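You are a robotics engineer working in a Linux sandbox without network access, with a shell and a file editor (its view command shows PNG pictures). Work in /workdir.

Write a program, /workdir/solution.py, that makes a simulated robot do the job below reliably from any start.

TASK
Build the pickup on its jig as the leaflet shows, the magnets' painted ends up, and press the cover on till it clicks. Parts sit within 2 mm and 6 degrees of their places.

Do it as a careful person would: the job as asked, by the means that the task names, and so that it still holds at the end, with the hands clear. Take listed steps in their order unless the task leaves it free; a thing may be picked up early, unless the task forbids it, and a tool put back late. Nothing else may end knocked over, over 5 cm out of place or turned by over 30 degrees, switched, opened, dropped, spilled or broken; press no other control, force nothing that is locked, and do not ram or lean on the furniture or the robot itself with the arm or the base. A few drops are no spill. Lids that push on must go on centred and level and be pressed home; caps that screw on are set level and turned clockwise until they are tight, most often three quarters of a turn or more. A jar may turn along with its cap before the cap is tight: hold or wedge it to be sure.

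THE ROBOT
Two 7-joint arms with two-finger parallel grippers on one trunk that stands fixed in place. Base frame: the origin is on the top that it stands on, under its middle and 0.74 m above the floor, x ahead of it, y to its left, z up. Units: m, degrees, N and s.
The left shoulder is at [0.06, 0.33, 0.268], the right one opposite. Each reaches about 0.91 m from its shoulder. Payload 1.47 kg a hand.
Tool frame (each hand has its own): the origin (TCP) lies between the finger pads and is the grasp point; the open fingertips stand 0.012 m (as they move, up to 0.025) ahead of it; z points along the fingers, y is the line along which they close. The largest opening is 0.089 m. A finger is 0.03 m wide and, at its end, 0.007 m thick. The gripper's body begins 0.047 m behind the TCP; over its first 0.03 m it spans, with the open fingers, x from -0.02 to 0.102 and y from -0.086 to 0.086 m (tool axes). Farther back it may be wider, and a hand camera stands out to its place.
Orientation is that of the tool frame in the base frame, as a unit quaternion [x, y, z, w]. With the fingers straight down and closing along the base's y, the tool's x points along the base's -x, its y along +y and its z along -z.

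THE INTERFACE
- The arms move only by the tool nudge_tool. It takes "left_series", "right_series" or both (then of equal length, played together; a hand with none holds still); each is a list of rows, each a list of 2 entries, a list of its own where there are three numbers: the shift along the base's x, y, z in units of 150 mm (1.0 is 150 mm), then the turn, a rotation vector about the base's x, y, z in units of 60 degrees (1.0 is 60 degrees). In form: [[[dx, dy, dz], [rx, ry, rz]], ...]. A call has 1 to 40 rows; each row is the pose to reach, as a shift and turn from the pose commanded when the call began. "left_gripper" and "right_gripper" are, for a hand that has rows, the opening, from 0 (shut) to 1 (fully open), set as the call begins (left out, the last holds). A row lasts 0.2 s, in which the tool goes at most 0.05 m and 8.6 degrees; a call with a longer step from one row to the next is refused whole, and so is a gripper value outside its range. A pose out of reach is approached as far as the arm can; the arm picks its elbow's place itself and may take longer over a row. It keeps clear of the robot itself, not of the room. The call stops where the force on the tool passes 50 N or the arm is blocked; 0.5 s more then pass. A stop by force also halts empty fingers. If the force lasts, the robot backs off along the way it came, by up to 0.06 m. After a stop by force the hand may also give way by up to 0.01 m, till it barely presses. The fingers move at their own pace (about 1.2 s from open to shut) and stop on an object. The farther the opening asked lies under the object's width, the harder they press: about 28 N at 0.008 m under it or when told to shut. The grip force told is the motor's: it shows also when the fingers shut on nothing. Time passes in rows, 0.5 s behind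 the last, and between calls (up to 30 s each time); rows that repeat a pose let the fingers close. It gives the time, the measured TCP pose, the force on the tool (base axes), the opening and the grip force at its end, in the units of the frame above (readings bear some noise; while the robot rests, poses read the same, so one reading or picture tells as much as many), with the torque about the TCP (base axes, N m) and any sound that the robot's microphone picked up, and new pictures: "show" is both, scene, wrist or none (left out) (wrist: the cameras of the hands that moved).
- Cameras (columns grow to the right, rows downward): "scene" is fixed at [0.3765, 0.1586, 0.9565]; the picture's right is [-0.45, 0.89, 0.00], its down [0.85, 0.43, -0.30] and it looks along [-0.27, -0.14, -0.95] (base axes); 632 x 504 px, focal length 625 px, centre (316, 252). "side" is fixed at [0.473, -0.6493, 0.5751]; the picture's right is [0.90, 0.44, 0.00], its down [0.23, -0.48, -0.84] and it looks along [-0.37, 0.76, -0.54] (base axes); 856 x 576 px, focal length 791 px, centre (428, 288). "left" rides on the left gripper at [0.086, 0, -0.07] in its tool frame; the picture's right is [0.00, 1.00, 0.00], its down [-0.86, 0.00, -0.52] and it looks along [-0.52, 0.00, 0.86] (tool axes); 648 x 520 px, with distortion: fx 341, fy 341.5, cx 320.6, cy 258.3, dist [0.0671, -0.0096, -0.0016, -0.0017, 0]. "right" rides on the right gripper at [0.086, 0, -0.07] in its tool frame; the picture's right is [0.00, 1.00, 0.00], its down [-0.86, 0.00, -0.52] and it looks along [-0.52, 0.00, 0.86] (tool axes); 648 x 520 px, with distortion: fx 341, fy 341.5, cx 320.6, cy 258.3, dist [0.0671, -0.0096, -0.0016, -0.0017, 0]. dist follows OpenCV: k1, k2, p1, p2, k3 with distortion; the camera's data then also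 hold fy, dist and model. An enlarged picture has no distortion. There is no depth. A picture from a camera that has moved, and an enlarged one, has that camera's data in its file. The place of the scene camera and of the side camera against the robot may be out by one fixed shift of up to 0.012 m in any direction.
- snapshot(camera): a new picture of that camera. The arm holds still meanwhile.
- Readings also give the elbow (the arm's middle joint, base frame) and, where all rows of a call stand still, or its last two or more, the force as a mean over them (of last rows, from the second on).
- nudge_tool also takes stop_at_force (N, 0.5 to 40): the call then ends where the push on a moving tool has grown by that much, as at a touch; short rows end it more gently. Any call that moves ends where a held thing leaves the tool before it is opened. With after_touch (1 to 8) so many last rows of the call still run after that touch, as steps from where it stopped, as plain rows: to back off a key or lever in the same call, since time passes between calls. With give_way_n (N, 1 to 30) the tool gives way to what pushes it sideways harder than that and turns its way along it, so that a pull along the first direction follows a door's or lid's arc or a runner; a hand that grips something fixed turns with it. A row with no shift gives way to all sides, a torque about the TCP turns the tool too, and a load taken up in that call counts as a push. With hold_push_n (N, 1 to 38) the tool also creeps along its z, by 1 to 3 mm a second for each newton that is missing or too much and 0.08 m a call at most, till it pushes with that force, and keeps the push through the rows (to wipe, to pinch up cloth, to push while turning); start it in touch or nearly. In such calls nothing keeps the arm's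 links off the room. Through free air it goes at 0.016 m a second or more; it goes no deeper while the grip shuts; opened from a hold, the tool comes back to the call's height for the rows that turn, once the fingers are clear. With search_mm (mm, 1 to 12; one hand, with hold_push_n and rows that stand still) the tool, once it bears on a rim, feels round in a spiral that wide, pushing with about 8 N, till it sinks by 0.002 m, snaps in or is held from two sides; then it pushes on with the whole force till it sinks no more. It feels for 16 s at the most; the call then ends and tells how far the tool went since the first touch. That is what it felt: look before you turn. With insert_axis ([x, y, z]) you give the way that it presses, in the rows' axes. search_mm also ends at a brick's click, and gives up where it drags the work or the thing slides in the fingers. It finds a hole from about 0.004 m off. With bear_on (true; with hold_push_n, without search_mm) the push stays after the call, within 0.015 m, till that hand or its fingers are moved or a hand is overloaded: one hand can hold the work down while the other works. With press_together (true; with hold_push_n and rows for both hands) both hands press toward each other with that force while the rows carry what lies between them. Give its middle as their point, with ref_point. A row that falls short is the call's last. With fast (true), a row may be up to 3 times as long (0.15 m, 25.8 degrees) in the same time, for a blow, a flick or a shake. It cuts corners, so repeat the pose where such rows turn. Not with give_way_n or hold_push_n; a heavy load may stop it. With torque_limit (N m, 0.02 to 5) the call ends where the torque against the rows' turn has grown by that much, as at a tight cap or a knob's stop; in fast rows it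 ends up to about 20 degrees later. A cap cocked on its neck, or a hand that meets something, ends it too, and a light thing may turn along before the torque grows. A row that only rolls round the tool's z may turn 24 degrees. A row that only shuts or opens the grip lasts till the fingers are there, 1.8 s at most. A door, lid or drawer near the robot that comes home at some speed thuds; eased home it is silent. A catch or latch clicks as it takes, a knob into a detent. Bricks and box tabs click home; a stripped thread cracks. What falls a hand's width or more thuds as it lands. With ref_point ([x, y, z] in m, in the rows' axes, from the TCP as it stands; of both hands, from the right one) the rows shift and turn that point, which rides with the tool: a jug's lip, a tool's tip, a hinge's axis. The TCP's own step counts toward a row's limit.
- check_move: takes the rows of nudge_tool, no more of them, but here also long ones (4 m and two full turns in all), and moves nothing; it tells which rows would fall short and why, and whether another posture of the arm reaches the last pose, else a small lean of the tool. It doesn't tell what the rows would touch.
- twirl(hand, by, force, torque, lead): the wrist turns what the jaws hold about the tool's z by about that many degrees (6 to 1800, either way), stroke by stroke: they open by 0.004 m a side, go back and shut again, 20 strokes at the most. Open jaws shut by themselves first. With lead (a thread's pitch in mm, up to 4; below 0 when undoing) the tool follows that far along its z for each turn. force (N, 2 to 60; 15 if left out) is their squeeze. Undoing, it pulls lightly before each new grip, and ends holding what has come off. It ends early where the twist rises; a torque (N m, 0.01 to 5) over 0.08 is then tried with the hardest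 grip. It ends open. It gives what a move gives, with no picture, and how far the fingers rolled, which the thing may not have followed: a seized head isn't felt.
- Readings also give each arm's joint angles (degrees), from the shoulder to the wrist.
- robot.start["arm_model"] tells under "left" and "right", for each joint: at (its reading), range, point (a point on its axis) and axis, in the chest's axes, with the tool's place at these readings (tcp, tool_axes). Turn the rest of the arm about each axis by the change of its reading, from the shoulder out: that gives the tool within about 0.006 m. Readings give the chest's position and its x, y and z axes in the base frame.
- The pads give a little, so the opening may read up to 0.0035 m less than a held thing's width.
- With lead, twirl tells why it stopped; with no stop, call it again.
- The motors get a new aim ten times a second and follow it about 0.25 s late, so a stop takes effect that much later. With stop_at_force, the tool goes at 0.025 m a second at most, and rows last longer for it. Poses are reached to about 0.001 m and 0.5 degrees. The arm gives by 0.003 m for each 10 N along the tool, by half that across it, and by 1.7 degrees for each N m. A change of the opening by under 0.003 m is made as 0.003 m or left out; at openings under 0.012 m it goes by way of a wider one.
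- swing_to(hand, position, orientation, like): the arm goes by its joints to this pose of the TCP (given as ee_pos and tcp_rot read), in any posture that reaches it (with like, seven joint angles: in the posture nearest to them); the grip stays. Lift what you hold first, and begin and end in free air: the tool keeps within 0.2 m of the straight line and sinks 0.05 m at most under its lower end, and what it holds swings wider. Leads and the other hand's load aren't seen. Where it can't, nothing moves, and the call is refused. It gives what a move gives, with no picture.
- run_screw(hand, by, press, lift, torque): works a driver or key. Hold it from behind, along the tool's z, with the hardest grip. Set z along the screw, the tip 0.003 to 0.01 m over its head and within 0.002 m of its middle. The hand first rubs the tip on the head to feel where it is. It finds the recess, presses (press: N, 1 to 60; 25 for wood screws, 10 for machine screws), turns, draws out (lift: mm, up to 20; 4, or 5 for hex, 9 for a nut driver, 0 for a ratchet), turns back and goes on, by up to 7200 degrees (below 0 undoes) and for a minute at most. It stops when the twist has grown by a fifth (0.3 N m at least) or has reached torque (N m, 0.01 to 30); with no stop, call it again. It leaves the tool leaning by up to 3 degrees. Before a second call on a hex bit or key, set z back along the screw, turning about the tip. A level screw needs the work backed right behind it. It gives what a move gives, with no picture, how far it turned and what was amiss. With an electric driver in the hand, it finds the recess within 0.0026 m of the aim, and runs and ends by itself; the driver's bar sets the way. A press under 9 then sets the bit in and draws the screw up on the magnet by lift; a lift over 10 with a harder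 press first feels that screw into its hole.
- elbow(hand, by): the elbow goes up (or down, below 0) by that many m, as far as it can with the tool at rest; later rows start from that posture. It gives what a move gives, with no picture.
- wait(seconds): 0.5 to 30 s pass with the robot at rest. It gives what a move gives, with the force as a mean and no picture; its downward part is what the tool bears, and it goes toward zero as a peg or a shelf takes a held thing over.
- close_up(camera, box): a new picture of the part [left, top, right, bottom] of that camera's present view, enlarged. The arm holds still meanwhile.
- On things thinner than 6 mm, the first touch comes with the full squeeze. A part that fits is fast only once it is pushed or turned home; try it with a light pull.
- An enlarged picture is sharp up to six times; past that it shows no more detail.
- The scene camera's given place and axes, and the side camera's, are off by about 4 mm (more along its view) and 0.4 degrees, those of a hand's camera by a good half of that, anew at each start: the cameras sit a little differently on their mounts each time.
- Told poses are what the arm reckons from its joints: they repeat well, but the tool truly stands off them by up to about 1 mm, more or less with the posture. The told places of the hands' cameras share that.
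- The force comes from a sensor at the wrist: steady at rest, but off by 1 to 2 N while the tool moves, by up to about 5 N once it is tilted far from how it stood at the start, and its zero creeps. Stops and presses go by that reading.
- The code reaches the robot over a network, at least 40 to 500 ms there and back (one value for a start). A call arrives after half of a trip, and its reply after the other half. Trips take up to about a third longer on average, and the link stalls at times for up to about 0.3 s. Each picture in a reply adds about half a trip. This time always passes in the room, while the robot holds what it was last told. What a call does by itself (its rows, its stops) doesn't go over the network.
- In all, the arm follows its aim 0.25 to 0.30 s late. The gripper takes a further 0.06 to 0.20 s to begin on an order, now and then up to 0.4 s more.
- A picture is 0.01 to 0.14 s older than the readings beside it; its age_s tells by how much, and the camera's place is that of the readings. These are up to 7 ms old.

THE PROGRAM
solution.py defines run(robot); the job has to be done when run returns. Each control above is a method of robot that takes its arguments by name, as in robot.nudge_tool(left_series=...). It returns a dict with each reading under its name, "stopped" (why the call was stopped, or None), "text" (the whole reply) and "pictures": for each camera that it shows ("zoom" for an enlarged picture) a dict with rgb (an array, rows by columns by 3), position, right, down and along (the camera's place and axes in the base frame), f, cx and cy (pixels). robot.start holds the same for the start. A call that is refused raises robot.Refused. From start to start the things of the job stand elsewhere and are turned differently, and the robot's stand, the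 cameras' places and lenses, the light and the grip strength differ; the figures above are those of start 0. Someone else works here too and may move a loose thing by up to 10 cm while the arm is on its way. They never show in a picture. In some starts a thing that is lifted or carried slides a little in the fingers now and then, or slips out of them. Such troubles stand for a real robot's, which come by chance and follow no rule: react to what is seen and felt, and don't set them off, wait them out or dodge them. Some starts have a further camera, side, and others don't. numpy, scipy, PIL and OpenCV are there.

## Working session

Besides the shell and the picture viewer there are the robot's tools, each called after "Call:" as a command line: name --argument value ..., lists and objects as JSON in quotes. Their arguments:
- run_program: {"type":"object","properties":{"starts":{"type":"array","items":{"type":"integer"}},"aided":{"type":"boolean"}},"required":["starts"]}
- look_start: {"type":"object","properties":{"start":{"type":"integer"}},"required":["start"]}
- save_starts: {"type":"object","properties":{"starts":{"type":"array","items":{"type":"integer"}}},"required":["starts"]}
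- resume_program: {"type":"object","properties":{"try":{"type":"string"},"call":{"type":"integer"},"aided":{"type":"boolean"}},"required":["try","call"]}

Start 0 reads:
t: 0.0
left_ee_pos: [0.4178, 0.1992, 0.3028]
left_tcp_rot: [0.0, 1.0, 0.0, 0.0]
left_force: [0.0, 0.0, 0.0]
left_ft_torque: [0.0, 0.0, 0.0]
left_grip_width: 0.0889
left_gripper_force: 0.0
left_joint angles: [38.4, -19.9, -15.7, 123.8, -5.4, 75.5, -154.9]
left_elbow: [0.0281, 0.373, 0.561]
right_ee_pos: [0.4349, -0.1571, 0.2465]
right_tcp_rot: [0.0, 1.0, -0.001, -0.001]
right_force: [0.0, 0.0, 0.0]
right_ft_torque: [0.0, 0.0, 0.0]
right_grip_width: 0.0889
right_gripper_force: 0.1
right_joint angles: [83.4, -19.8, -52.7, 125.4, -17.0, 67.9, -141.1]
right_elbow: [0.0931, -0.4029, 0.555]
chest position: [-0.0001, -0.0, 0.2678]
chest axes: [[1.0, -0.0002, 0.0], [0.0002, 1.0, 0.0], [0.0, 0.0, 1.0]]
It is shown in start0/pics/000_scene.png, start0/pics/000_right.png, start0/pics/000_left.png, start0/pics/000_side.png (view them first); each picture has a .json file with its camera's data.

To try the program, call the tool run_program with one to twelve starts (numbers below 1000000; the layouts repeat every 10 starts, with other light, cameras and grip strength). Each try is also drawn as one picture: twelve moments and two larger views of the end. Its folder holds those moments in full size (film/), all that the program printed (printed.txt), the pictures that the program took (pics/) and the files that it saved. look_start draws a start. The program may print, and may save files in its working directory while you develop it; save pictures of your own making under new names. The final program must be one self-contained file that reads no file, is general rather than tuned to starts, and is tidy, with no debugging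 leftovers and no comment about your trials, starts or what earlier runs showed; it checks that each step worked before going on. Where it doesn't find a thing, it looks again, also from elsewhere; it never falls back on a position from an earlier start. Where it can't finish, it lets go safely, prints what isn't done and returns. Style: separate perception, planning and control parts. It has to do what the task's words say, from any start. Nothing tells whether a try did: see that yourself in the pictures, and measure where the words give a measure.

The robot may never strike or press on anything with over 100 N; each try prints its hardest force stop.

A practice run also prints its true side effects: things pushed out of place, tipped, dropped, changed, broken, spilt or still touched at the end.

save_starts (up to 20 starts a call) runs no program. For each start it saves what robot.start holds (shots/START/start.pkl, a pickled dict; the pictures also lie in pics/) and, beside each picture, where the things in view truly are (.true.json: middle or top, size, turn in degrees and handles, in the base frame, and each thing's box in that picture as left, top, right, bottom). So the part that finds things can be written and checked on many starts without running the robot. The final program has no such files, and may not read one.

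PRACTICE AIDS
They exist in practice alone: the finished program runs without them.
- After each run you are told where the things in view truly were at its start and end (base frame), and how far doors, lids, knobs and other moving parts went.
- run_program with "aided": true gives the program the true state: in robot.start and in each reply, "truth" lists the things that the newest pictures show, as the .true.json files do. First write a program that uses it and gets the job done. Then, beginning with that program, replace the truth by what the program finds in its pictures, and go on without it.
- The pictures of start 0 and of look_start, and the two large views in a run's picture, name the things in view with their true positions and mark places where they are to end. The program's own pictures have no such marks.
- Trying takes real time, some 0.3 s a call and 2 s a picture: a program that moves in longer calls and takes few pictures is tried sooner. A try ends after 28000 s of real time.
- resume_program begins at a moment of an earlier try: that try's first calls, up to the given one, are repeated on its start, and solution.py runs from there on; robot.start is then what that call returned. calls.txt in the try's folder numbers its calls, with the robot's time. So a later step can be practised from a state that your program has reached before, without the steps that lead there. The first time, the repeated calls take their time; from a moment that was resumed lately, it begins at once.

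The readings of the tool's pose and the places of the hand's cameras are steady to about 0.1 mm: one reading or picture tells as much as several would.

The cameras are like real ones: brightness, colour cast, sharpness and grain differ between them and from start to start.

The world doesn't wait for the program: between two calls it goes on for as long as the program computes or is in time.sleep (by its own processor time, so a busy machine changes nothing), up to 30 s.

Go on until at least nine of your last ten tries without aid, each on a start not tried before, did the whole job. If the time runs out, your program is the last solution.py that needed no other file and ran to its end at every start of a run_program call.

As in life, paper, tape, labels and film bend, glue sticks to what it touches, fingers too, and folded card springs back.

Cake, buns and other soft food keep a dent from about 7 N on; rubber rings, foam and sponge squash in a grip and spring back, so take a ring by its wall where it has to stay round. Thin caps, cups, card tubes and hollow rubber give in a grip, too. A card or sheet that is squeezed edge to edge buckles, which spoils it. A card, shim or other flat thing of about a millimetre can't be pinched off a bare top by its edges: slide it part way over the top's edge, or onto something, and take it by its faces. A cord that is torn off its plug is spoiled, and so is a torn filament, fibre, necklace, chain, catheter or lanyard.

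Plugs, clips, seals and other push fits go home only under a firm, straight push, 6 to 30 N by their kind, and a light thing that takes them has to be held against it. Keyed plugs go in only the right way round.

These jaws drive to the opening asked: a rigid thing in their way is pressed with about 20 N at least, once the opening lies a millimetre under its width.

```bash
cd /workdir; ls -laR . | head -60; cat start0/pics/*.json; nproc; free -g; python3 -c "import cv2, scipy, numpy; print(cv2.__version__, scipy.__version__, numpy.__version__)"
```

```text
.:
total 16
drwxr-xr-x  4 agent agent 4096 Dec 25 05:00 .
drwxr-xr-x 22 root  root  4096 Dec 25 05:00 ..
drwxr-xr-x  2 agent agent 4096 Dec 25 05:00 pics
drwxr-xr-x  3 agent agent 4096 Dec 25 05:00 start0

./pics:
total 8
drwxr-xr-x 2 agent agent 4096 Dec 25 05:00 .
drwxr-xr-x 4 agent agent 4096 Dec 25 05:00 ..

./start0:
total 12
drwxr-xr-x 3 agent agent 4096 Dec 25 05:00 .
drwxr-xr-x 4 agent agent 4096 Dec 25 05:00 ..
drwxr-xr-x 2 agent agent 4096 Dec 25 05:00 pics

./start0/pics:
total 2240
drwxr-xr-x 2 agent agent   4096 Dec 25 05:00 .
drwxr-xr-x 3 agent agent   4096 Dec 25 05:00 ..
-rw-r--r-- 1 agent agent    276 Jan  1  1970 000_left.json
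-rw-r--r-- 1 agent agent 493368 Jan  1  1970 000_left.png
-rw-r--r-- 1 agent agent    277 Jan  1  1970 000_right.json
-rw-r--r-- 1 agent agent 422966 Jan  1  1970 000_right.png
-rw-r--r-- 1 agent agent    198 Jan  1  1970 000_scene.json
-rw-r--r-- 1 agent agent 508414 Jan  1  1970 000_scene.png
-rw-r--r-- 1 agent agent    197 Jan  1  1970 000_side.json
-rw-r--r-- 1 agent agent 833935 Jan  1  1970 000_side.png
{"position": [0.3317, 0.1985, 0.3739], "right": [0.0013, 1.0, -0.0004], "down": [0.8559, -0.0009, 0.5171], "along": [0.5171, -0.001, -0.8559], "f": 341.0, "cx": 320.6, "cy": 258.3, "fy": 341.5, "dist": [0.0671, -0.0096, -0.0016, -0.0017, 0], "model": "radial", "age_s": 0.034}{"position": [0.3499, -0.1574, 0.3169], "right": [0.0014, 1.0, -0.0029], "down": [0.8564, 0.0003, 0.5163], "along": [0.5163, -0.0032, -0.8564], "f": 341.0, "cx": 320.6, "cy": 258.3, "fy": 341.5, "dist": [0.0671, -0.0096, -0.0016, -0.0017, 0], "model": "radial", "age_s": 0.051}{"position": [0.3765, 0.1586, 0.9565], "right": [-0.4486, 0.8937, 0.0], "down": [0.8521, 0.4277, -0.3017], "along": [-0.2696, -0.1353, -0.9534], "f": 625.0, "cx": 316.0, "cy": 252.0, "age_s": 0.066}{"position": [0.473, -0.6493, 0.5751], "right": [0.9001, 0.4358, 0.0], "down": [0.2343, -0.4839, -0.8432], "along": [-0.3674, 0.7589, -0.5376], "f": 791.3, "cx": 428.0, "cy": 288.0, "age_s": 0.108}2
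               total        used        free      shared  buff/cache   available
Mem:               3           0           3           0           0           3
Swap:              0           0           0
4.12.0 1.16.1 2.3.5
```

View /workdir/start0/pics/000_scene.png

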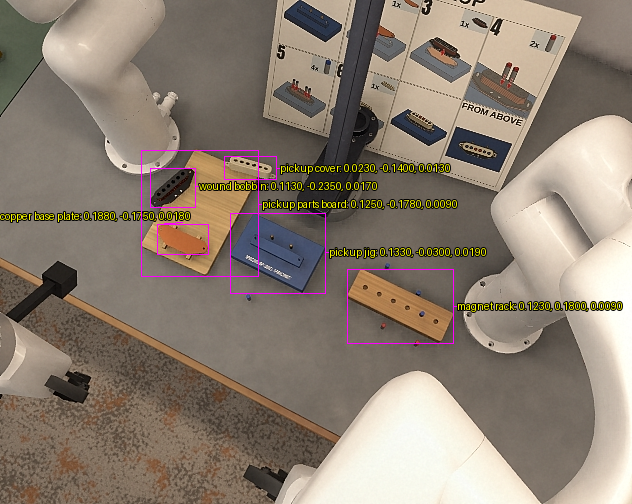

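View /workdir/start0/pics/000_side.png

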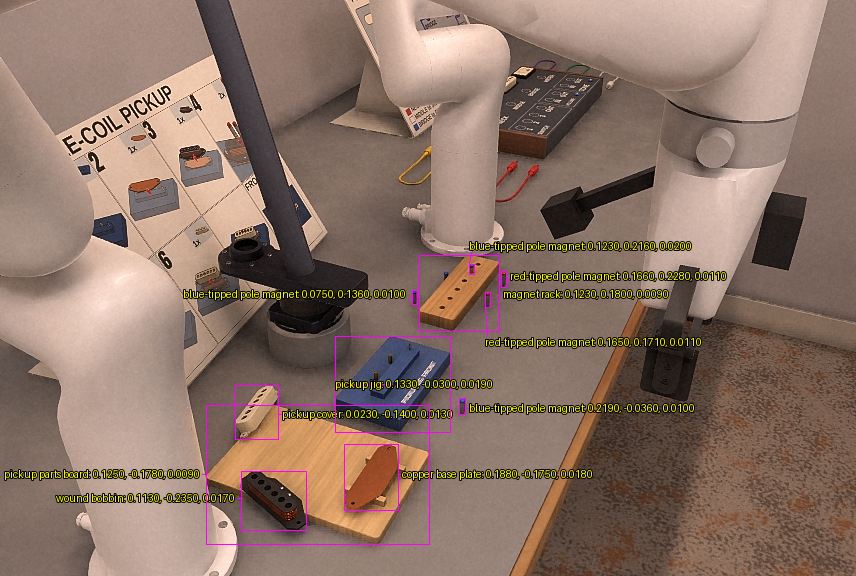

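View /workdir/start0/pics/000_left.png

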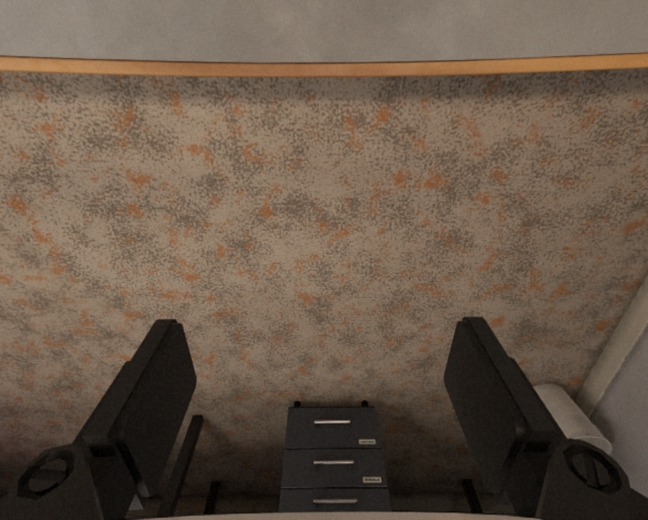

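View /workdir/start0/pics/000_right.png

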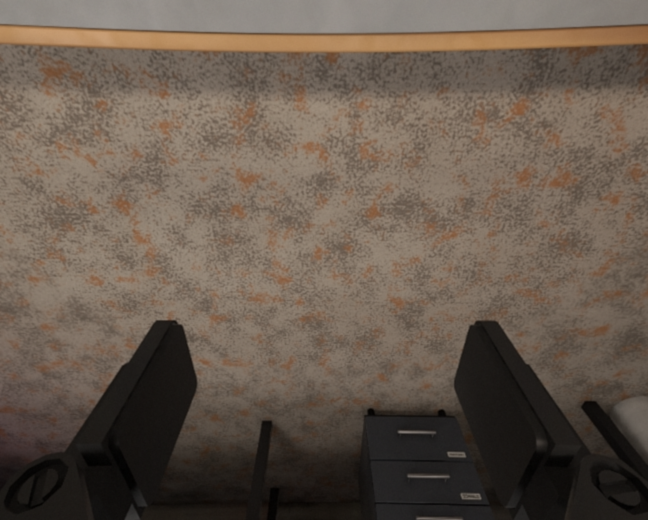

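Call:
save_starts --starts '[0,1,2,3,4,5,6,7,8,9,10,11,12,13,14,15,16,17,18,19]'

```text
shots/0: start.pkl, pics/000_scene.true.json, pics/000_right.true.json, pics/000_left.true.json, pics/000_side.true.json
shots/1: start.pkl, pics/000_scene.true.json, pics/000_right.true.json, pics/000_left.true.json, pics/000_side.true.json
shots/2: start.pkl, pics/000_scene.true.json, pics/000_right.true.json, pics/000_left.true.json, pics/000_side.true.json
shots/3: start.pkl, pics/000_scene.true.json, pics/000_right.true.json, pics/000_left.true.json, pics/000_side.true.json
shots/4: start.pkl, pics/000_scene.true.json, pics/000_right.true.json, pics/000_left.true.json, pics/000_side.true.json
shots/5: start.pkl, pics/000_scene.true.json, pics/000_right.true.json, pics/000_left.true.json, pics/000_side.true.json
shots/6: start.pkl, pics/000_scene.true.json, pics/000_right.true.json, pics/000_left.true.json, pics/000_side.true.json
shots/7: start.pkl, pics/000_scene.true.json, pics/000_right.true.json, pics/000_left.true.json, pics/000_side.true.json
shots/8: start.pkl, pics/000_scene.true.json, pics/000_right.true.json, pics/000_left.true.json, pics/000_side.true.json
shots/9: start.pkl, pics/000_scene.true.json, pics/000_right.true.json, pics/000_left.true.json, pics/000_side.true.json
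shots/10: start.pkl, pics/000_scene.true.json, pics/000_right.true.json, pics/000_left.true.json, pics/000_side.true.json
shots/11: start.pkl, pics/000_scene.true.json, pics/000_right.true.json, pics/000_left.true.json, pics/000_side.true.json
shots/12: start.pkl, pics/000_scene.true.json, pics/000_right.true.json, pics/000_left.true.json, pics/000_side.true.json
shots/13: start.pkl, pics/000_scene.true.json, pics/000_right.true.json, pics/000_left.true.json, pics/000_side.true.json
shots/14: start.pkl, pics/000_scene.true.json, pics/000_right.true.json, pics/000_left.true.json, pics/000_side.true.json
shots/15: start.pkl, pics/000_scene.true.json, pics/000_right.true.json, pics/000_left.true.json, pics/000_side.true.json
shots/16: start.pkl, pics/000_scene.true.json, pics/000_right.true.json, pics/000_left.true.json, pics/000_side.true.json
shots/17: start.pkl, pics/000_scene.true.json, pics/000_right.true.json, pics/000_left.true.json, pics/000_side.true.json
shots/18: start.pkl, pics/000_scene.true.json, pics/000_right.true.json, pics/000_left.true.json, pics/000_side.true.json
shots/19: start.pkl, pics/000_scene.true.json, pics/000_right.true.json, pics/000_left.true.json, pics/000_side.true.json
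```

```bash
cd /workdir; ls shots/0 shots/0/pics; cat shots/0/pics/000_scene.true.json; echo; cat shots/0/pics/000_side.true.json; echo; python3 -c "
import pickle
s=pickle.load(open('shots/0/start.pkl','rb'))
for k,v in s.items():
    if k=='pictures':
        for c,p in v.items(): print(c,{a:(b if a!='rgb' else b.shape) for a,b in p.items()})
    else: print(k,':',v)
"
```

```text
shots/0:
pics
start.pkl

shots/0/pics:
000_left.json
000_left.png
000_left.true.json
000_right.json
000_right.png
000_right.true.json
000_scene.json
000_scene.png
000_scene.true.json
000_side.json
000_side.png
000_side.true.json
{"time_s": 0.0, "things": [{"name": "copper base plate", "centre": [0.188, -0.175, 0.018], "size": [0.088, 0.03, 0.002], "yaw": 92.0, "tilt": 0, "foot_top_z": [0.017, 0.019], "box": [157, 224, 208, 254]}, {"name": "wound bobbin", "centre": [0.113, -0.235, 0.017], "size": [0.088, 0.03, 0.015], "yaw": 162.0, "tilt": 0, "foot_top_z": [0.009, 0.024], "box": [150, 168, 195, 207]}, {"name": "blue-tipped pole magnet", "centre": [0.219, -0.036, 0.01], "size": [0.006, 0.006, 0.019], "yaw": 3.0, "tilt": 0, "foot_top_z": [0.0, 0.019]}, {"name": "red-tipped pole magnet", "centre": [0.166, 0.228, 0.011], "size": [0.006, 0.006, 0.022], "yaw": -4.0, "tilt": 0, "foot_top_z": [0.0, 0.022]}, {"name": "red-tipped pole magnet", "centre": [0.165, 0.171, 0.011], "size": [0.006, 0.006, 0.022], "yaw": 44.0, "tilt": 0, "foot_top_z": [0.0, 0.022]}, {"name": "blue-tipped pole magnet", "centre": [0.075, 0.136, 0.01], "size": [0.006, 0.006, 0.019], "yaw": -132.0, "tilt": 0, "foot_top_z": [0.0, 0.019]}, {"name": "blue-tipped pole magnet", "centre": [0.123, 0.216, 0.02], "size": [0.006, 0.006, 0.019], "yaw": -90.0, "tilt": 0, "foot_top_z": [0.01, 0.029]}, {"name": "pickup cover", "centre": [0.023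, -0.14, 0.013], "size": [0.088, 0.02, 0.014], "yaw": -77.0, "tilt": 25, "foot_top_z": [-0.002, 0.029], "box": [224, 156, 276, 179]}, {"name": "pickup parts board", "centre": [0.125, -0.178, 0.009], "size": [0.12, 0.19, 0.017], "yaw": 92.0, "tilt": 0, "foot_top_z": [0.0, 0.017], "box": [141, 150, 258, 276]}, {"name": "pickup jig", "centre": [0.133, -0.03, 0.019], "size": [0.13, 0.08, 0.038], "yaw": 90.0, "tilt": 0, "foot_top_z": [0.0, 0.038], "box": [230, 213, 325, 293]}, {"name": "magnet rack", "centre": [0.123, 0.18, 0.009], "size": [0.16, 0.05, 0.017], "yaw": 90.0, "tilt": 0, "foot_top_z": [0.0, 0.017], "box": [347, 269, 453, 343]}]}
{"time_s": 0.0, "things": [{"name": "copper base plate", "centre": [0.188, -0.175, 0.018], "size": [0.088, 0.03, 0.002], "yaw": 92.0, "tilt": 0, "foot_top_z": [0.017, 0.019], "box": [344, 444, 398, 510]}, {"name": "wound bobbin", "centre": [0.113, -0.235, 0.017], "size": [0.088, 0.03, 0.015], "yaw": 162.0, "tilt": 0, "foot_top_z": [0.009, 0.024], "box": [241, 471, 306, 530]}, {"name": "blue-tipped pole magnet", "centre": [0.219, -0.036, 0.01], "size": [0.006, 0.006, 0.019], "yaw": 3.0, "tilt": 0, "foot_top_z": [0.0, 0.019], "box": [459, 398, 465, 414]}, {"name": "red-tipped pole magnet", "centre": [0.166, 0.228, 0.011], "size": [0.006, 0.006, 0.022], "yaw": -4.0, "tilt": 0, "foot_top_z": [0.0, 0.022], "box": [501, 271, 506, 287]}, {"name": "red-tipped pole magnet", "centre": [0.165, 0.171, 0.011], "size": [0.006, 0.006, 0.022], "yaw": 44.0, "tilt": 0, "foot_top_z": [0.0, 0.022], "box": [485, 292, 490, 307]}, {"name": "blue-tipped pole magnet", "centre": [0.075, 0.136, 0.01], "size": [0.006, 0.006, 0.019], "yaw": -132.0, "tilt": 0, "foot_top_z": [0.0, 0.019], "box": [412, 290, 417, 304]}, {"name": "blue-tipped pole magnet", "centre": [0.123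, 0.216, 0.02], "size": [0.006, 0.006, 0.019], "yaw": -90.0, "tilt": 0, "foot_top_z": [0.01, 0.029], "box": [469, 264, 474, 274]}, {"name": "pickup cover", "centre": [0.023, -0.14, 0.013], "size": [0.088, 0.02, 0.014], "yaw": -77.0, "tilt": 25, "foot_top_z": [-0.002, 0.029], "box": [235, 385, 278, 439]}, {"name": "pickup parts board", "centre": [0.125, -0.178, 0.009], "size": [0.12, 0.19, 0.017], "yaw": 92.0, "tilt": 0, "foot_top_z": [0.0, 0.017], "box": [206, 405, 429, 544]}, {"name": "pickup jig", "centre": [0.133, -0.03, 0.019], "size": [0.13, 0.08, 0.038], "yaw": 90.0, "tilt": 0, "foot_top_z": [0.0, 0.038], "box": [335, 336, 450, 432]}, {"name": "magnet rack", "centre": [0.123, 0.18, 0.009], "size": [0.16, 0.05, 0.017], "yaw": 90.0, "tilt": 0, "foot_top_z": [0.0, 0.017], "box": [419, 255, 499, 331]}]}
stopped : None
text : t: 0.0
left_ee_pos: [0.4178, 0.1992, 0.3028]
left_tcp_rot: [0.0, 1.0, 0.0, 0.0]
left_force: [0.0, 0.0, 0.0]
left_ft_torque: [0.0, 0.0, 0.0]
left_grip_width: 0.0889
left_gripper_force: 0.0
left_joint angles: [38.4, -19.9, -15.7, 123.8, -5.4, 75.5, -154.9]
left_elbow: [0.0281, 0.373, 0.561]
right_ee_pos: [0.4349, -0.1571, 0.2465]
right_tcp_rot: [0.0, 1.0, -0.001, -0.001]
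right_force: [0.0, 0.0, 0.0]
right_ft_torque: [0.0, 0.0, 0.0]
right_grip_width: 0.0889
right_gripper_force: 0.1
right_joint angles: [83.4, -19.8, -52.7, 125.4, -17.0, 67.9, -141.1]
right_elbow: [0.0931, -0.4029, 0.555]
chest position: [-0.0001, -0.0, 0.2678]
chest axes: [[1.0, -0.0002, 0.0], [0.0002, 1.0, 0.0], [0.0, 0.0, 1.0]]
t : 0.0
left_ee_pos : [0.4178, 0.1992, 0.3028]
left_tcp_rot : [0.0, 1.0, 0.0, 0.0]
left_force : [0.0, 0.0, 0.0]
left_ft_torque : [0.0, 0.0, 0.0]
left_grip_width : 0.0889
left_gripper_force : 0.0
left_joint angles : [38.4, -19.9, -15.7, 123.8, -5.4, 75.5, -154.9]
left_elbow : [0.0281, 0.373, 0.561]
right_ee_pos : [0.4349, -0.1571, 0.2465]
right_tcp_rot : [0.0, 1.0, -0.001, -0.001]
right_force : [0.0, 0.0, 0.0]
right_ft_torque : [0.0, 0.0, 0.0]
right_grip_width : 0.0889
right_gripper_force : 0.1
right_joint angles : [83.4, -19.8, -52.7, 125.4, -17.0, 67.9, -141.1]
right_elbow : [0.0931, -0.4029, 0.555]
chest position : [-0.0001, -0.0, 0.2678]
chest axes : [[1.0, -0.0002, 0.0], [0.0002, 1.0, 0.0], [0.0, 0.0, 1.0]]
scene {'position': array([0.3765, 0.1586, 0.9565]), 'right': array([-0.4486,  0.8937,  0.    ]), 'down': array([ 0.8521,  0.4277, -0.3017]), 'along': array([-0.2696, -0.1353, -0.9534]), 'f': 625.0, 'cx': 316.0, 'cy': 252.0, 'age_s': 0.066, 'rgb': (504, 632, 3)}
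right {'position': array([ 0.3499, -0.1574,  0.3169]), 'right': array([ 0.0014,  1.    , -0.0029]), 'down': array([8.564e-01, 3.000e-04, 5.163e-01]), 'along': array([ 0.5163, -0.0032, -0.8564]), 'f': 341.0, 'cx': 320.6, 'cy': 258.3, 'fy': 341.5, 'dist': array([ 0.0671, -0.0096, -0.0016, -0.0017,  0.    ]), 'model': 'radial', 'age_s': 0.051, 'rgb': (520, 648, 3)}
left {'position': array([0.3317, 0.1985, 0.3739]), 'right': array([ 1.3e-03,  1.0e+00, -4.0e-04]), 'down': array([ 0.8559, -0.0009,  0.5171]), 'along': array([ 0.5171, -0.001 , -0.8559]), 'f': 341.0, 'cx': 320.6, 'cy': 258.3, 'fy': 341.5, 'dist': array([ 0.0671, -0.0096, -0.0016, -0.0017,  0.    ]), 'model': 'radial', 'age_s': 0.034, 'rgb': (520, 648, 3)}
side {'position': array([ 0.473 , -0.6493,  0.5751]), 'right': array([0.9001, 0.4358, 0.    ]), 'down': array([ 0.2343, -0.4839, -0.8432]), 'along': array([-0.3674,  0.7589, -0.5376]), 'f': 791.3, 'cx': 428.0, 'cy': 288.0, 'age_s': 0.108, 'rgb': (576, 856, 3)}
arm_model : {'left': {'at': [38.44, -19.88, -15.65, 123.78, -5.42, 75.5, -154.91], 'range': [[-175.0, 175.0], [-116.0, 118.0], [-175.0, 175.0], [-3.0, 181.0], [-175.0, 175.0], [-95.0, 178.0], [-175.0, 175.0]], 'point': [[0.06, 0.33, 0.0], [0.06, 0.33, 0.0], [-0.018, 0.3919, 0.2756], [0.028, 0.3735, 0.2928], [0.349, 0.2316, 0.2816], [0.349, 0.2316, 0.2816], [0.4178, 0.1994, 0.1846]], 'axis': [[0.0, 0.0, -1.0], [0.6217, 0.7832, 0.0], [0.2663, -0.2114, -0.9404], [0.4, 0.9119, -0.0917], [-0.877, 0.4099, 0.2507], [0.4233, 0.906, -0.0003], [0.0004, 0.0001, 1.0]], 'slides': [False, False, False, False, False, False, False], 'tcp': [0.4178, 0.1994, 0.0348], 'tool_axes': [[-1.0, -0.0008, 0.0004], [-0.0008, 1.0, -0.0001], [-0.0004, -0.0001, -1.0]]}, 'right': {'at': [83.39, -19.76, -52.73, 125.4, -16.97, 67.91, -141.11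], 'range': [[-175.0, 175.0], [-116.0, 118.0], [-175.0, 175.0], [-3.0, 181.0], [-175.0, 175.0], [-95.0, 178.0], [-175.0, 175.0]], 'point': [[0.06, -0.33, 0.0], [0.06, -0.33, 0.0], [0.0486, -0.4284, 0.2758], [0.0936, -0.4035, 0.2865], [0.3762, -0.2043, 0.2256], [0.3762, -0.2043, 0.2256], [0.4352, -0.1568, 0.1284]], 'axis': [[0.0, 0.0, 1.0], [-0.9934, 0.115, 0.0], [-0.0389, -0.3358, 0.9411], [-0.5153, 0.8137, 0.269], [0.7203, 0.5813, -0.3784], [-0.6284, 0.7779, -0.0011], [-0.0013, -0.0025, -1.0]], 'slides': [False, False, False, False, False, False, False], 'tcp': [0.4351, -0.1571, -0.0214], 'tool_axes': [[-1.0, -0.0007, 0.0013], [-0.0007, 1.0, -0.0025], [-0.0013, -0.0025, -1.0]]}}
```

```bash
cd /workdir; python3 -c "
import pickle,json,numpy as np
from PIL import Image
for i in range(20):
    s=pickle.load(open(f'shots/{i}/start.pkl','rb'))
    print('=== ',i,list(s['pictures']),s['left_ee_pos'],s['right_ee_pos'],s['pictures']['scene']['position'],s['pictures']['scene']['rgb'].shape,s['pictures']['scene']['f'], s['pictures']['left']['rgb'].shape,s['pictures']['left']['f'])
ims=[Image.fromarray(pickle.load(open(f'shots/{i}/start.pkl','rb'))['pictures']['scene']['rgb']) for i in range(10)]
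for g in range(3):
    W=Image.new('RGB',(1400,1100))
    for k,im in enumerate(ims[g*4:g*4+4]):
        W.paste(im,((k%2)*700,(k//2)*550))
    W.save(f'pics/scenes{g}.png')
"
```

```text
===  0 ['scene', 'right', 'left', 'side'] [0.4178, 0.1992, 0.3028] [0.4349, -0.1571, 0.2465] [0.3765 0.1586 0.9565] (504, 632, 3) 625.0 (520, 648, 3) 341.0
===  1 ['scene', 'right', 'left', 'side'] [0.388, -0.0484, 0.3338] [0.0685, -0.7304, 0.2624] [ 0.1602 -1.1646  0.4596] (504, 632, 3) 692.4 (520, 648, 3) 341.0
===  2 ['scene', 'right', 'left', 'side'] [0.4265, 0.1805, 0.2894] [0.4039, -0.2279, 0.271] [-0.1767 -0.3656  0.8173] (504, 632, 3) 547.0 (520, 648, 3) 341.0
===  3 ['scene', 'right', 'left', 'side'] [0.388, -0.0537, 0.2926] [0.1966, -0.707, 0.3031] [ 0.4949 -0.7172  0.9004] (504, 632, 3) 692.4 (520, 648, 3) 341.0
===  4 ['scene', 'right', 'left', 'side'] [0.3621, 0.1501, 0.3405] [0.4279, -0.176, 0.2451] [-0.0172 -0.021   0.9754] (504, 632, 3) 612.1 (520, 648, 3) 341.0
===  5 ['scene', 'right', 'left', 'side'] [0.4621, -0.019, 0.2973] [0.1867, -0.7094, 0.3475] [ 0.2585 -0.2829  1.0652] (504, 632, 3) 666.9 (520, 648, 3) 341.0
===  6 ['scene', 'right', 'left', 'side'] [0.3818, 0.0866, 0.3052] [0.3956, -0.2406, 0.3335] [ 0.3591 -0.6504  0.6382] (504, 632, 3) 608.9 (520, 648, 3) 341.0
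===  7 ['scene', 'right', 'left', 'side'] [0.3889, 0.0447, 0.2818] [0.3925, -0.2461, 0.2778] [-0.1322 -0.1972  0.9085] (504, 632, 3) 672.0 (520, 648, 3) 341.0
===  8 ['scene', 'right', 'left', 'side'] [0.4616, -0.0345, 0.2223] [0.068, -0.7307, 0.3441] [ 0.4037 -0.8994  0.8074] (504, 632, 3) 644.6 (520, 648, 3) 341.0
===  9 ['scene', 'right', 'left', 'side'] [0.4955, -0.0103, 0.3094] [0.3675, -0.5264, 0.3492] [-0.2402  0.3149  0.7284] (504, 632, 3) 518.6 (520, 648, 3) 341.0
===  10 ['scene', 'right', 'left', 'side'] [0.3744, 0.1153, 0.3432] [0.4377, -0.1502, 0.2878] [0.2943 0.1413 0.9767] (504, 632, 3) 617.1 (520, 648, 3) 341.0
===  11 ['scene', 'right', 'left', 'side'] [0.3905, -0.0313, 0.2585] [0.0689, -0.7305, 0.3524] [ 0.3839 -0.9116  0.7964] (504, 632, 3) 678.9 (520, 648, 3) 341.0
===  12 ['scene', 'right', 'left', 'side'] [0.4376, 0.151, 0.2624] [0.4007, -0.231, 0.3127] [-0.2379 -0.3876  0.7758] (504, 632, 3) 542.0 (520, 648, 3) 341.0
===  13 ['scene', 'right', 'left', 'side'] [0.4627, -0.0159, 0.2867] [0.4205, -0.4549, 0.343] [ 0.4184 -0.2904  1.0189] (504, 632, 3) 624.3 (520, 648, 3) 341.0
===  14 ['scene', 'right', 'left', 'side'] [0.4164, 0.2034, 0.2605] [0.426, -0.181, 0.2465] [0.2627 0.634  0.6594] (504, 632, 3) 691.6 (520, 648, 3) 341.0
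===  15 ['scene', 'right', 'left', 'side'] [0.3885, -0.049, 0.2994] [0.1869, -0.7101, 0.3529] [ 0.3134 -0.3317  1.0588] (504, 632, 3) 690.1 (520, 648, 3) 341.0
===  16 ['scene', 'right', 'left', 'side'] [0.3881, 0.0527, 0.285] [0.4305, -0.3481, 0.2529] [-0.1227 -0.1745  0.9732] (504, 632, 3) 655.1 (520, 648, 3) 341.0
===  17 ['scene', 'right', 'left', 'side'] [0.3871, 0.0586, 0.3172] [0.3643, -0.2853, 0.3326] [ 0.0158 -0.1356  0.959 ] (504, 632, 3) 670.8 (520, 648, 3) 341.0
===  18 ['scene', 'right', 'left', 'side'] [0.3902, -0.03, 0.3367] [0.0687, -0.7303, 0.3039] [ 0.2663 -0.3339  1.05  ] (504, 632, 3) 656.8 (520, 648, 3) 341.0
===  19 ['scene', 'right', 'left', 'side'] [0.3864, -0.0637, 0.3406] [0.3182, -0.491, 0.2617] [-0.0693  0.0451  0.9277] (504, 632, 3) 520.7 (520, 648, 3) 341.0
```

View /workdir/pics/scenes0.png

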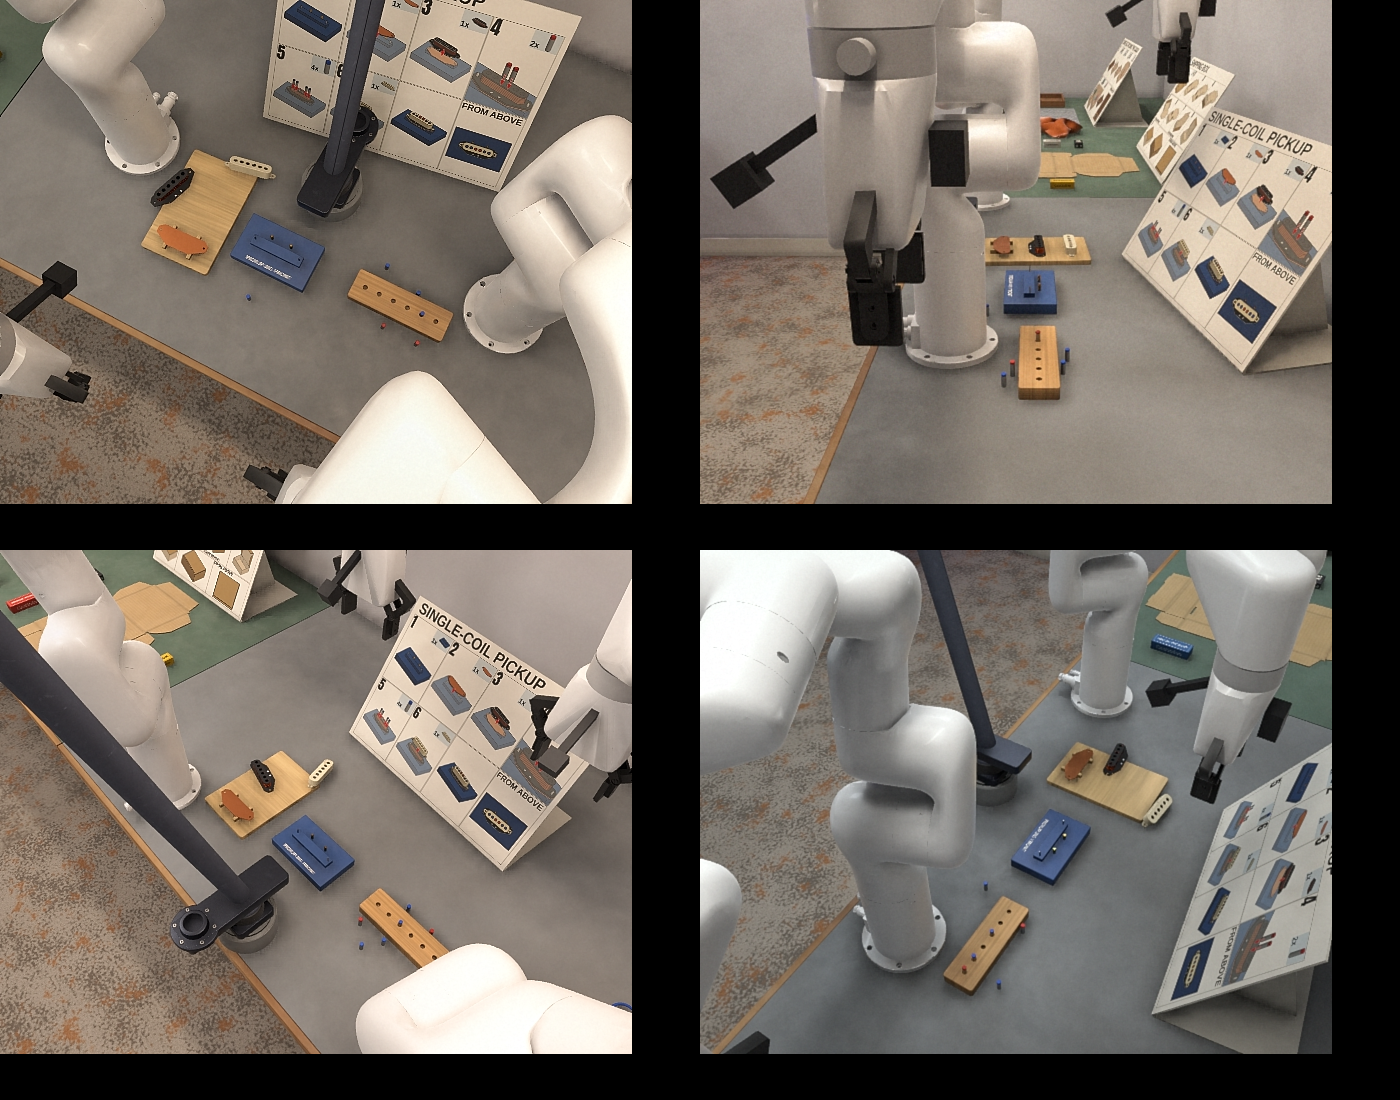

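View /workdir/pics/scenes1.png

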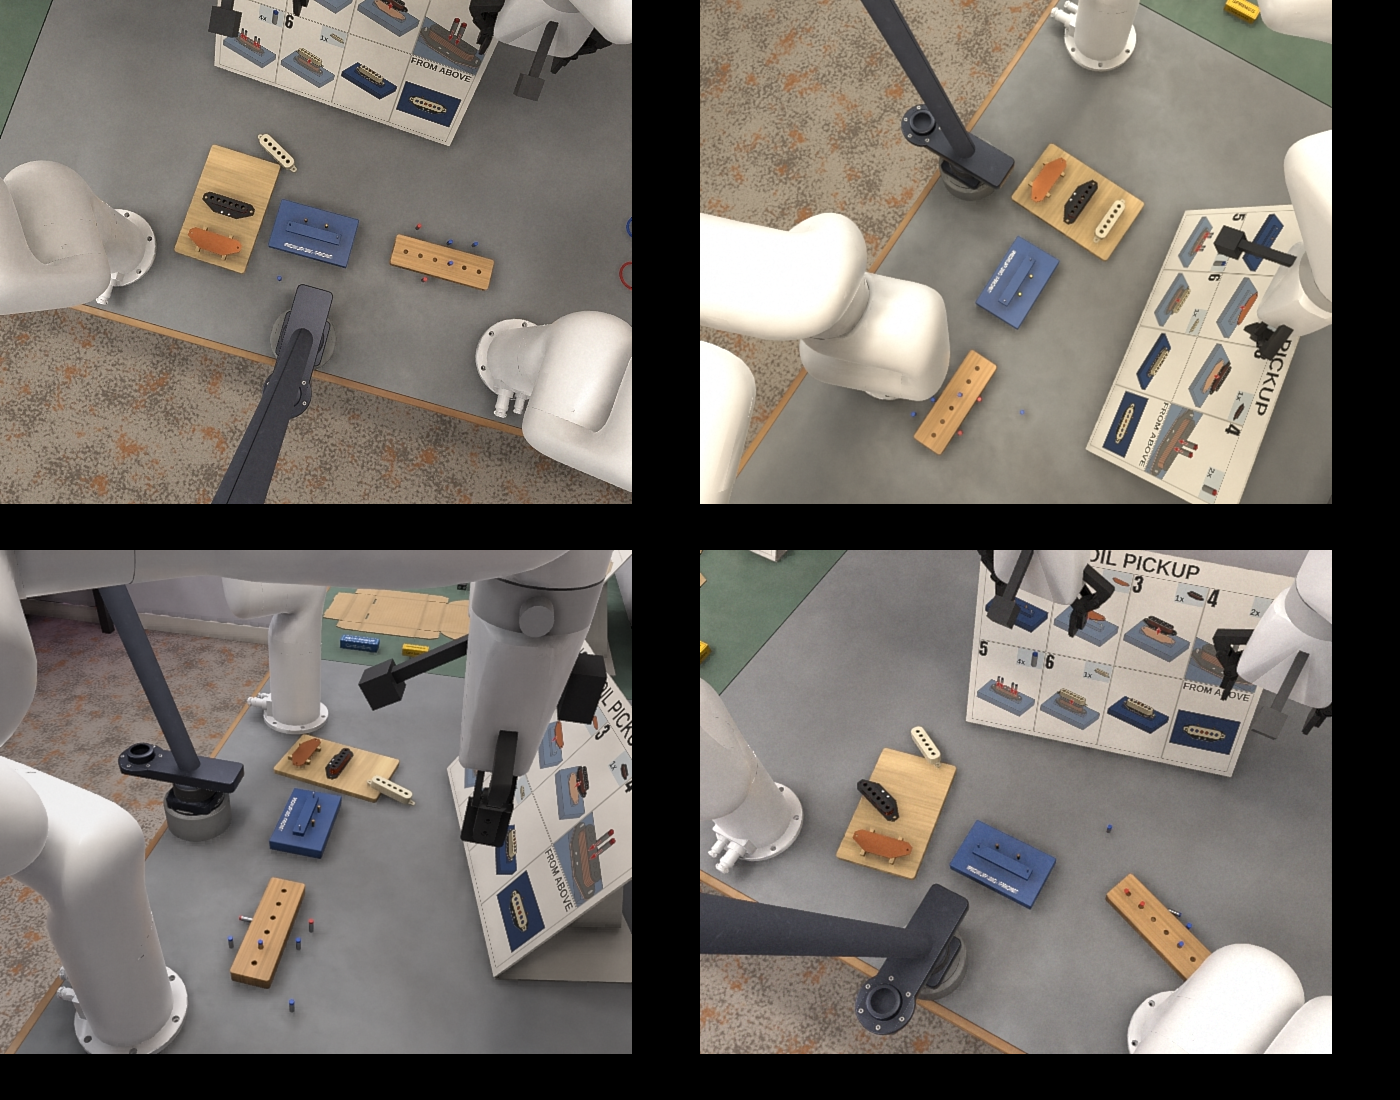

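View /workdir/pics/scenes2.png

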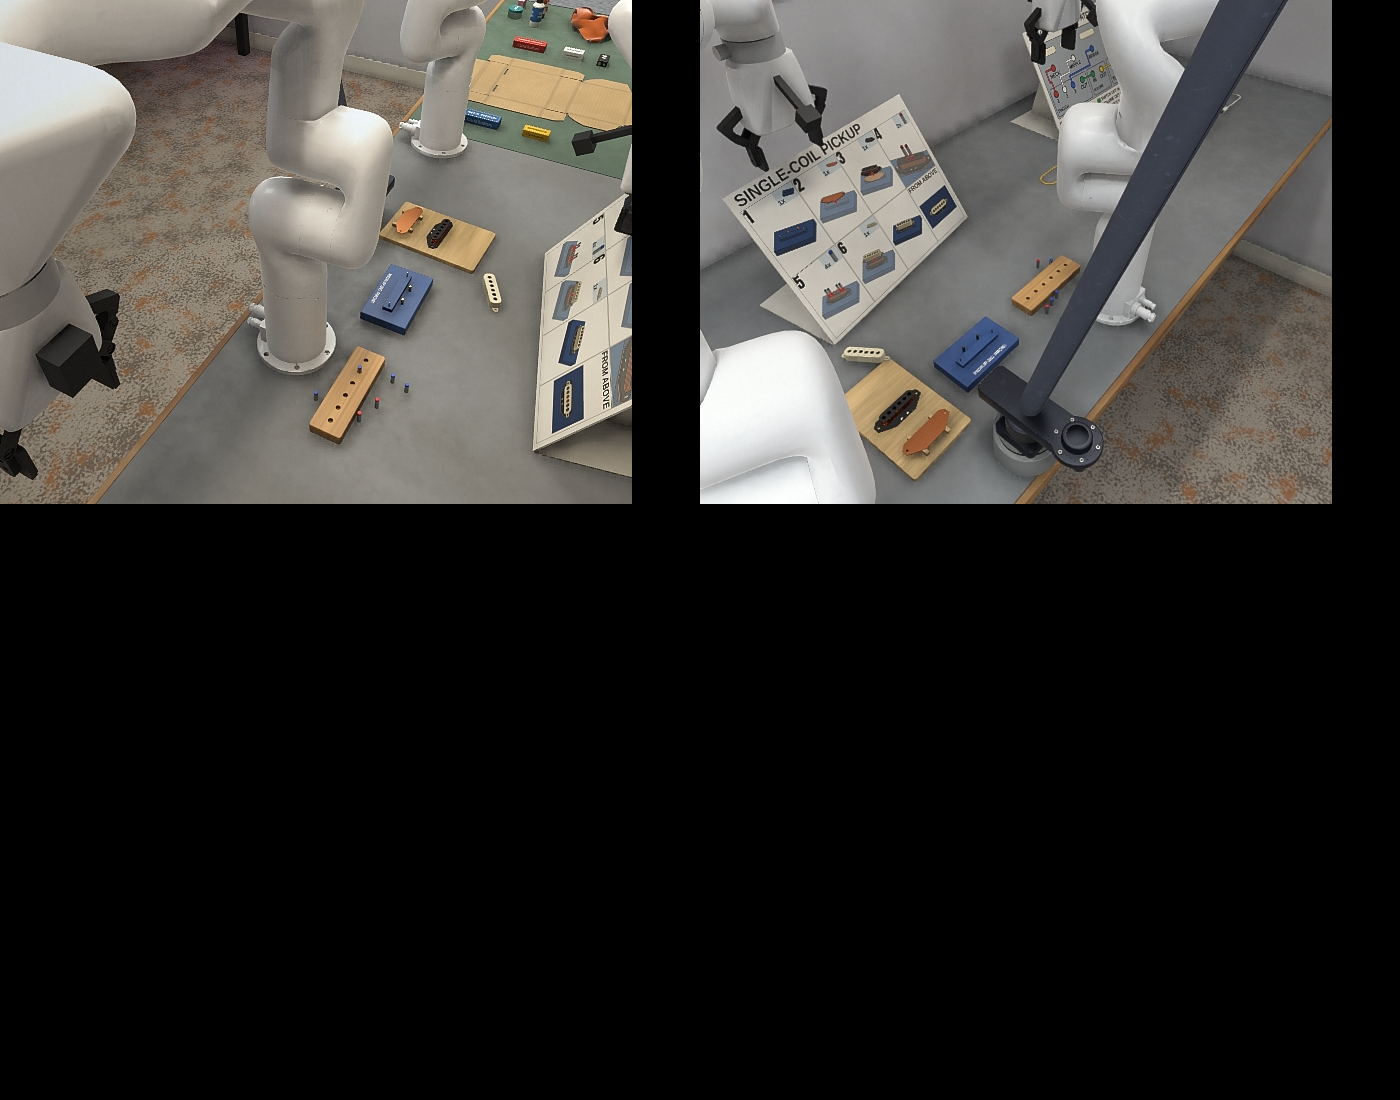

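```bash
cd /workdir; cat > tr.py <<'E'
import json,sys,glob
def things(i):
    T={}
    for c in ['scene','side','left','right']:
        try: d=json.load(open(f'shots/{i}/pics/000_{c}.true.json'))
        except: continue
        for t in d['things']:
            T[(t['name'],tuple(t['centre']))]=t
    return [T[k] for k in sorted(T)]
if __name__=='__main__':
  for i in map(int,sys.argv[1:]):
    print('==',i)
    for t in things(i): print('  ',t['name'],t['centre'],t['size'],'yaw',t['yaw'],'tilt',t['tilt'],t['foot_top_z'],{k:v for k,v in t.items() if k not in('name','centre','size','yaw','tilt','foot_top_z','box')})
E
python3 tr.py 0 10 1 11 2 12 3 4 5 6 7 8 9
```

```text
== 0
   blue-tipped pole magnet [0.075, 0.136, 0.01] [0.006, 0.006, 0.019] yaw -132.0 tilt 0 [0.0, 0.019] {}
   blue-tipped pole magnet [0.123, 0.216, 0.02] [0.006, 0.006, 0.019] yaw -90.0 tilt 0 [0.01, 0.029] {}
   blue-tipped pole magnet [0.219, -0.036, 0.01] [0.006, 0.006, 0.019] yaw 3.0 tilt 0 [0.0, 0.019] {}
   copper base plate [0.188, -0.175, 0.018] [0.088, 0.03, 0.002] yaw 92.0 tilt 0 [0.017, 0.019] {}
   magnet rack [0.123, 0.18, 0.009] [0.16, 0.05, 0.017] yaw 90.0 tilt 0 [0.0, 0.017] {}
   pickup cover [0.023, -0.14, 0.013] [0.088, 0.02, 0.014] yaw -77.0 tilt 25 [-0.002, 0.029] {}
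   pickup jig [0.133, -0.03, 0.019] [0.13, 0.08, 0.038] yaw 90.0 tilt 0 [0.0, 0.038] {}
   pickup parts board [0.125, -0.178, 0.009] [0.12, 0.19, 0.017] yaw 92.0 tilt 0 [0.0, 0.017] {}
   red-tipped pole magnet [0.165, 0.171, 0.011] [0.006, 0.006, 0.022] yaw 44.0 tilt 0 [0.0, 0.022] {}
   red-tipped pole magnet [0.166, 0.228, 0.011] [0.006, 0.006, 0.022] yaw -4.0 tilt 0 [0.0, 0.022] {}
   wound bobbin [0.113, -0.235, 0.017] [0.088, 0.03, 0.015] yaw 162.0 tilt 0 [0.009, 0.024] {}
== 10
   blue-tipped pole magnet [0.075, 0.136, 0.01] [0.006, 0.006, 0.019] yaw -132.0 tilt 0 [0.0, 0.019] {}
   blue-tipped pole magnet [0.093, 0.198, 0.01] [0.006, 0.006, 0.019] yaw -110.0 tilt 0 [0.0, 0.019] {}
   blue-tipped pole magnet [0.123, 0.216, 0.02] [0.006, 0.006, 0.019] yaw -90.0 tilt 0 [0.01, 0.029] {}
   blue-tipped pole magnet [0.219, -0.036, 0.01] [0.006, 0.006, 0.019] yaw 3.0 tilt 0 [0.0, 0.019] {}
   copper base plate [0.188, -0.175, 0.018] [0.088, 0.03, 0.002] yaw 92.0 tilt 0 [0.017, 0.019] {}
   magnet rack [0.123, 0.18, 0.009] [0.16, 0.05, 0.017] yaw 90.0 tilt 0 [0.0, 0.017] {}
   pickup cover [0.023, -0.14, 0.013] [0.088, 0.02, 0.014] yaw -77.0 tilt 25 [-0.002, 0.029] {}
   pickup jig [0.133, -0.03, 0.019] [0.13, 0.08, 0.038] yaw 90.0 tilt 0 [0.0, 0.038] {}
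   pickup parts board [0.125, -0.178, 0.009] [0.12, 0.19, 0.017] yaw 92.0 tilt 0 [0.0, 0.017] {}
   wound bobbin [0.113, -0.235, 0.017] [0.088, 0.03, 0.015] yaw 162.0 tilt 0 [0.009, 0.024] {}
== 1Traceback (most recent call last):
  File "/workdir/tr.py", line 13, in <module>
    for t in things(i): print('  ',t['name'],t['centre'],t['size'],'yaw',t['yaw'],'tilt',t['tilt'],t['foot_top_z'],{k:v for k,v in t.items() if k not in('name','centre','size','yaw','tilt','foot_top_z','box')})
                                                         ~^^^^^^^^
KeyError: 'size'
```

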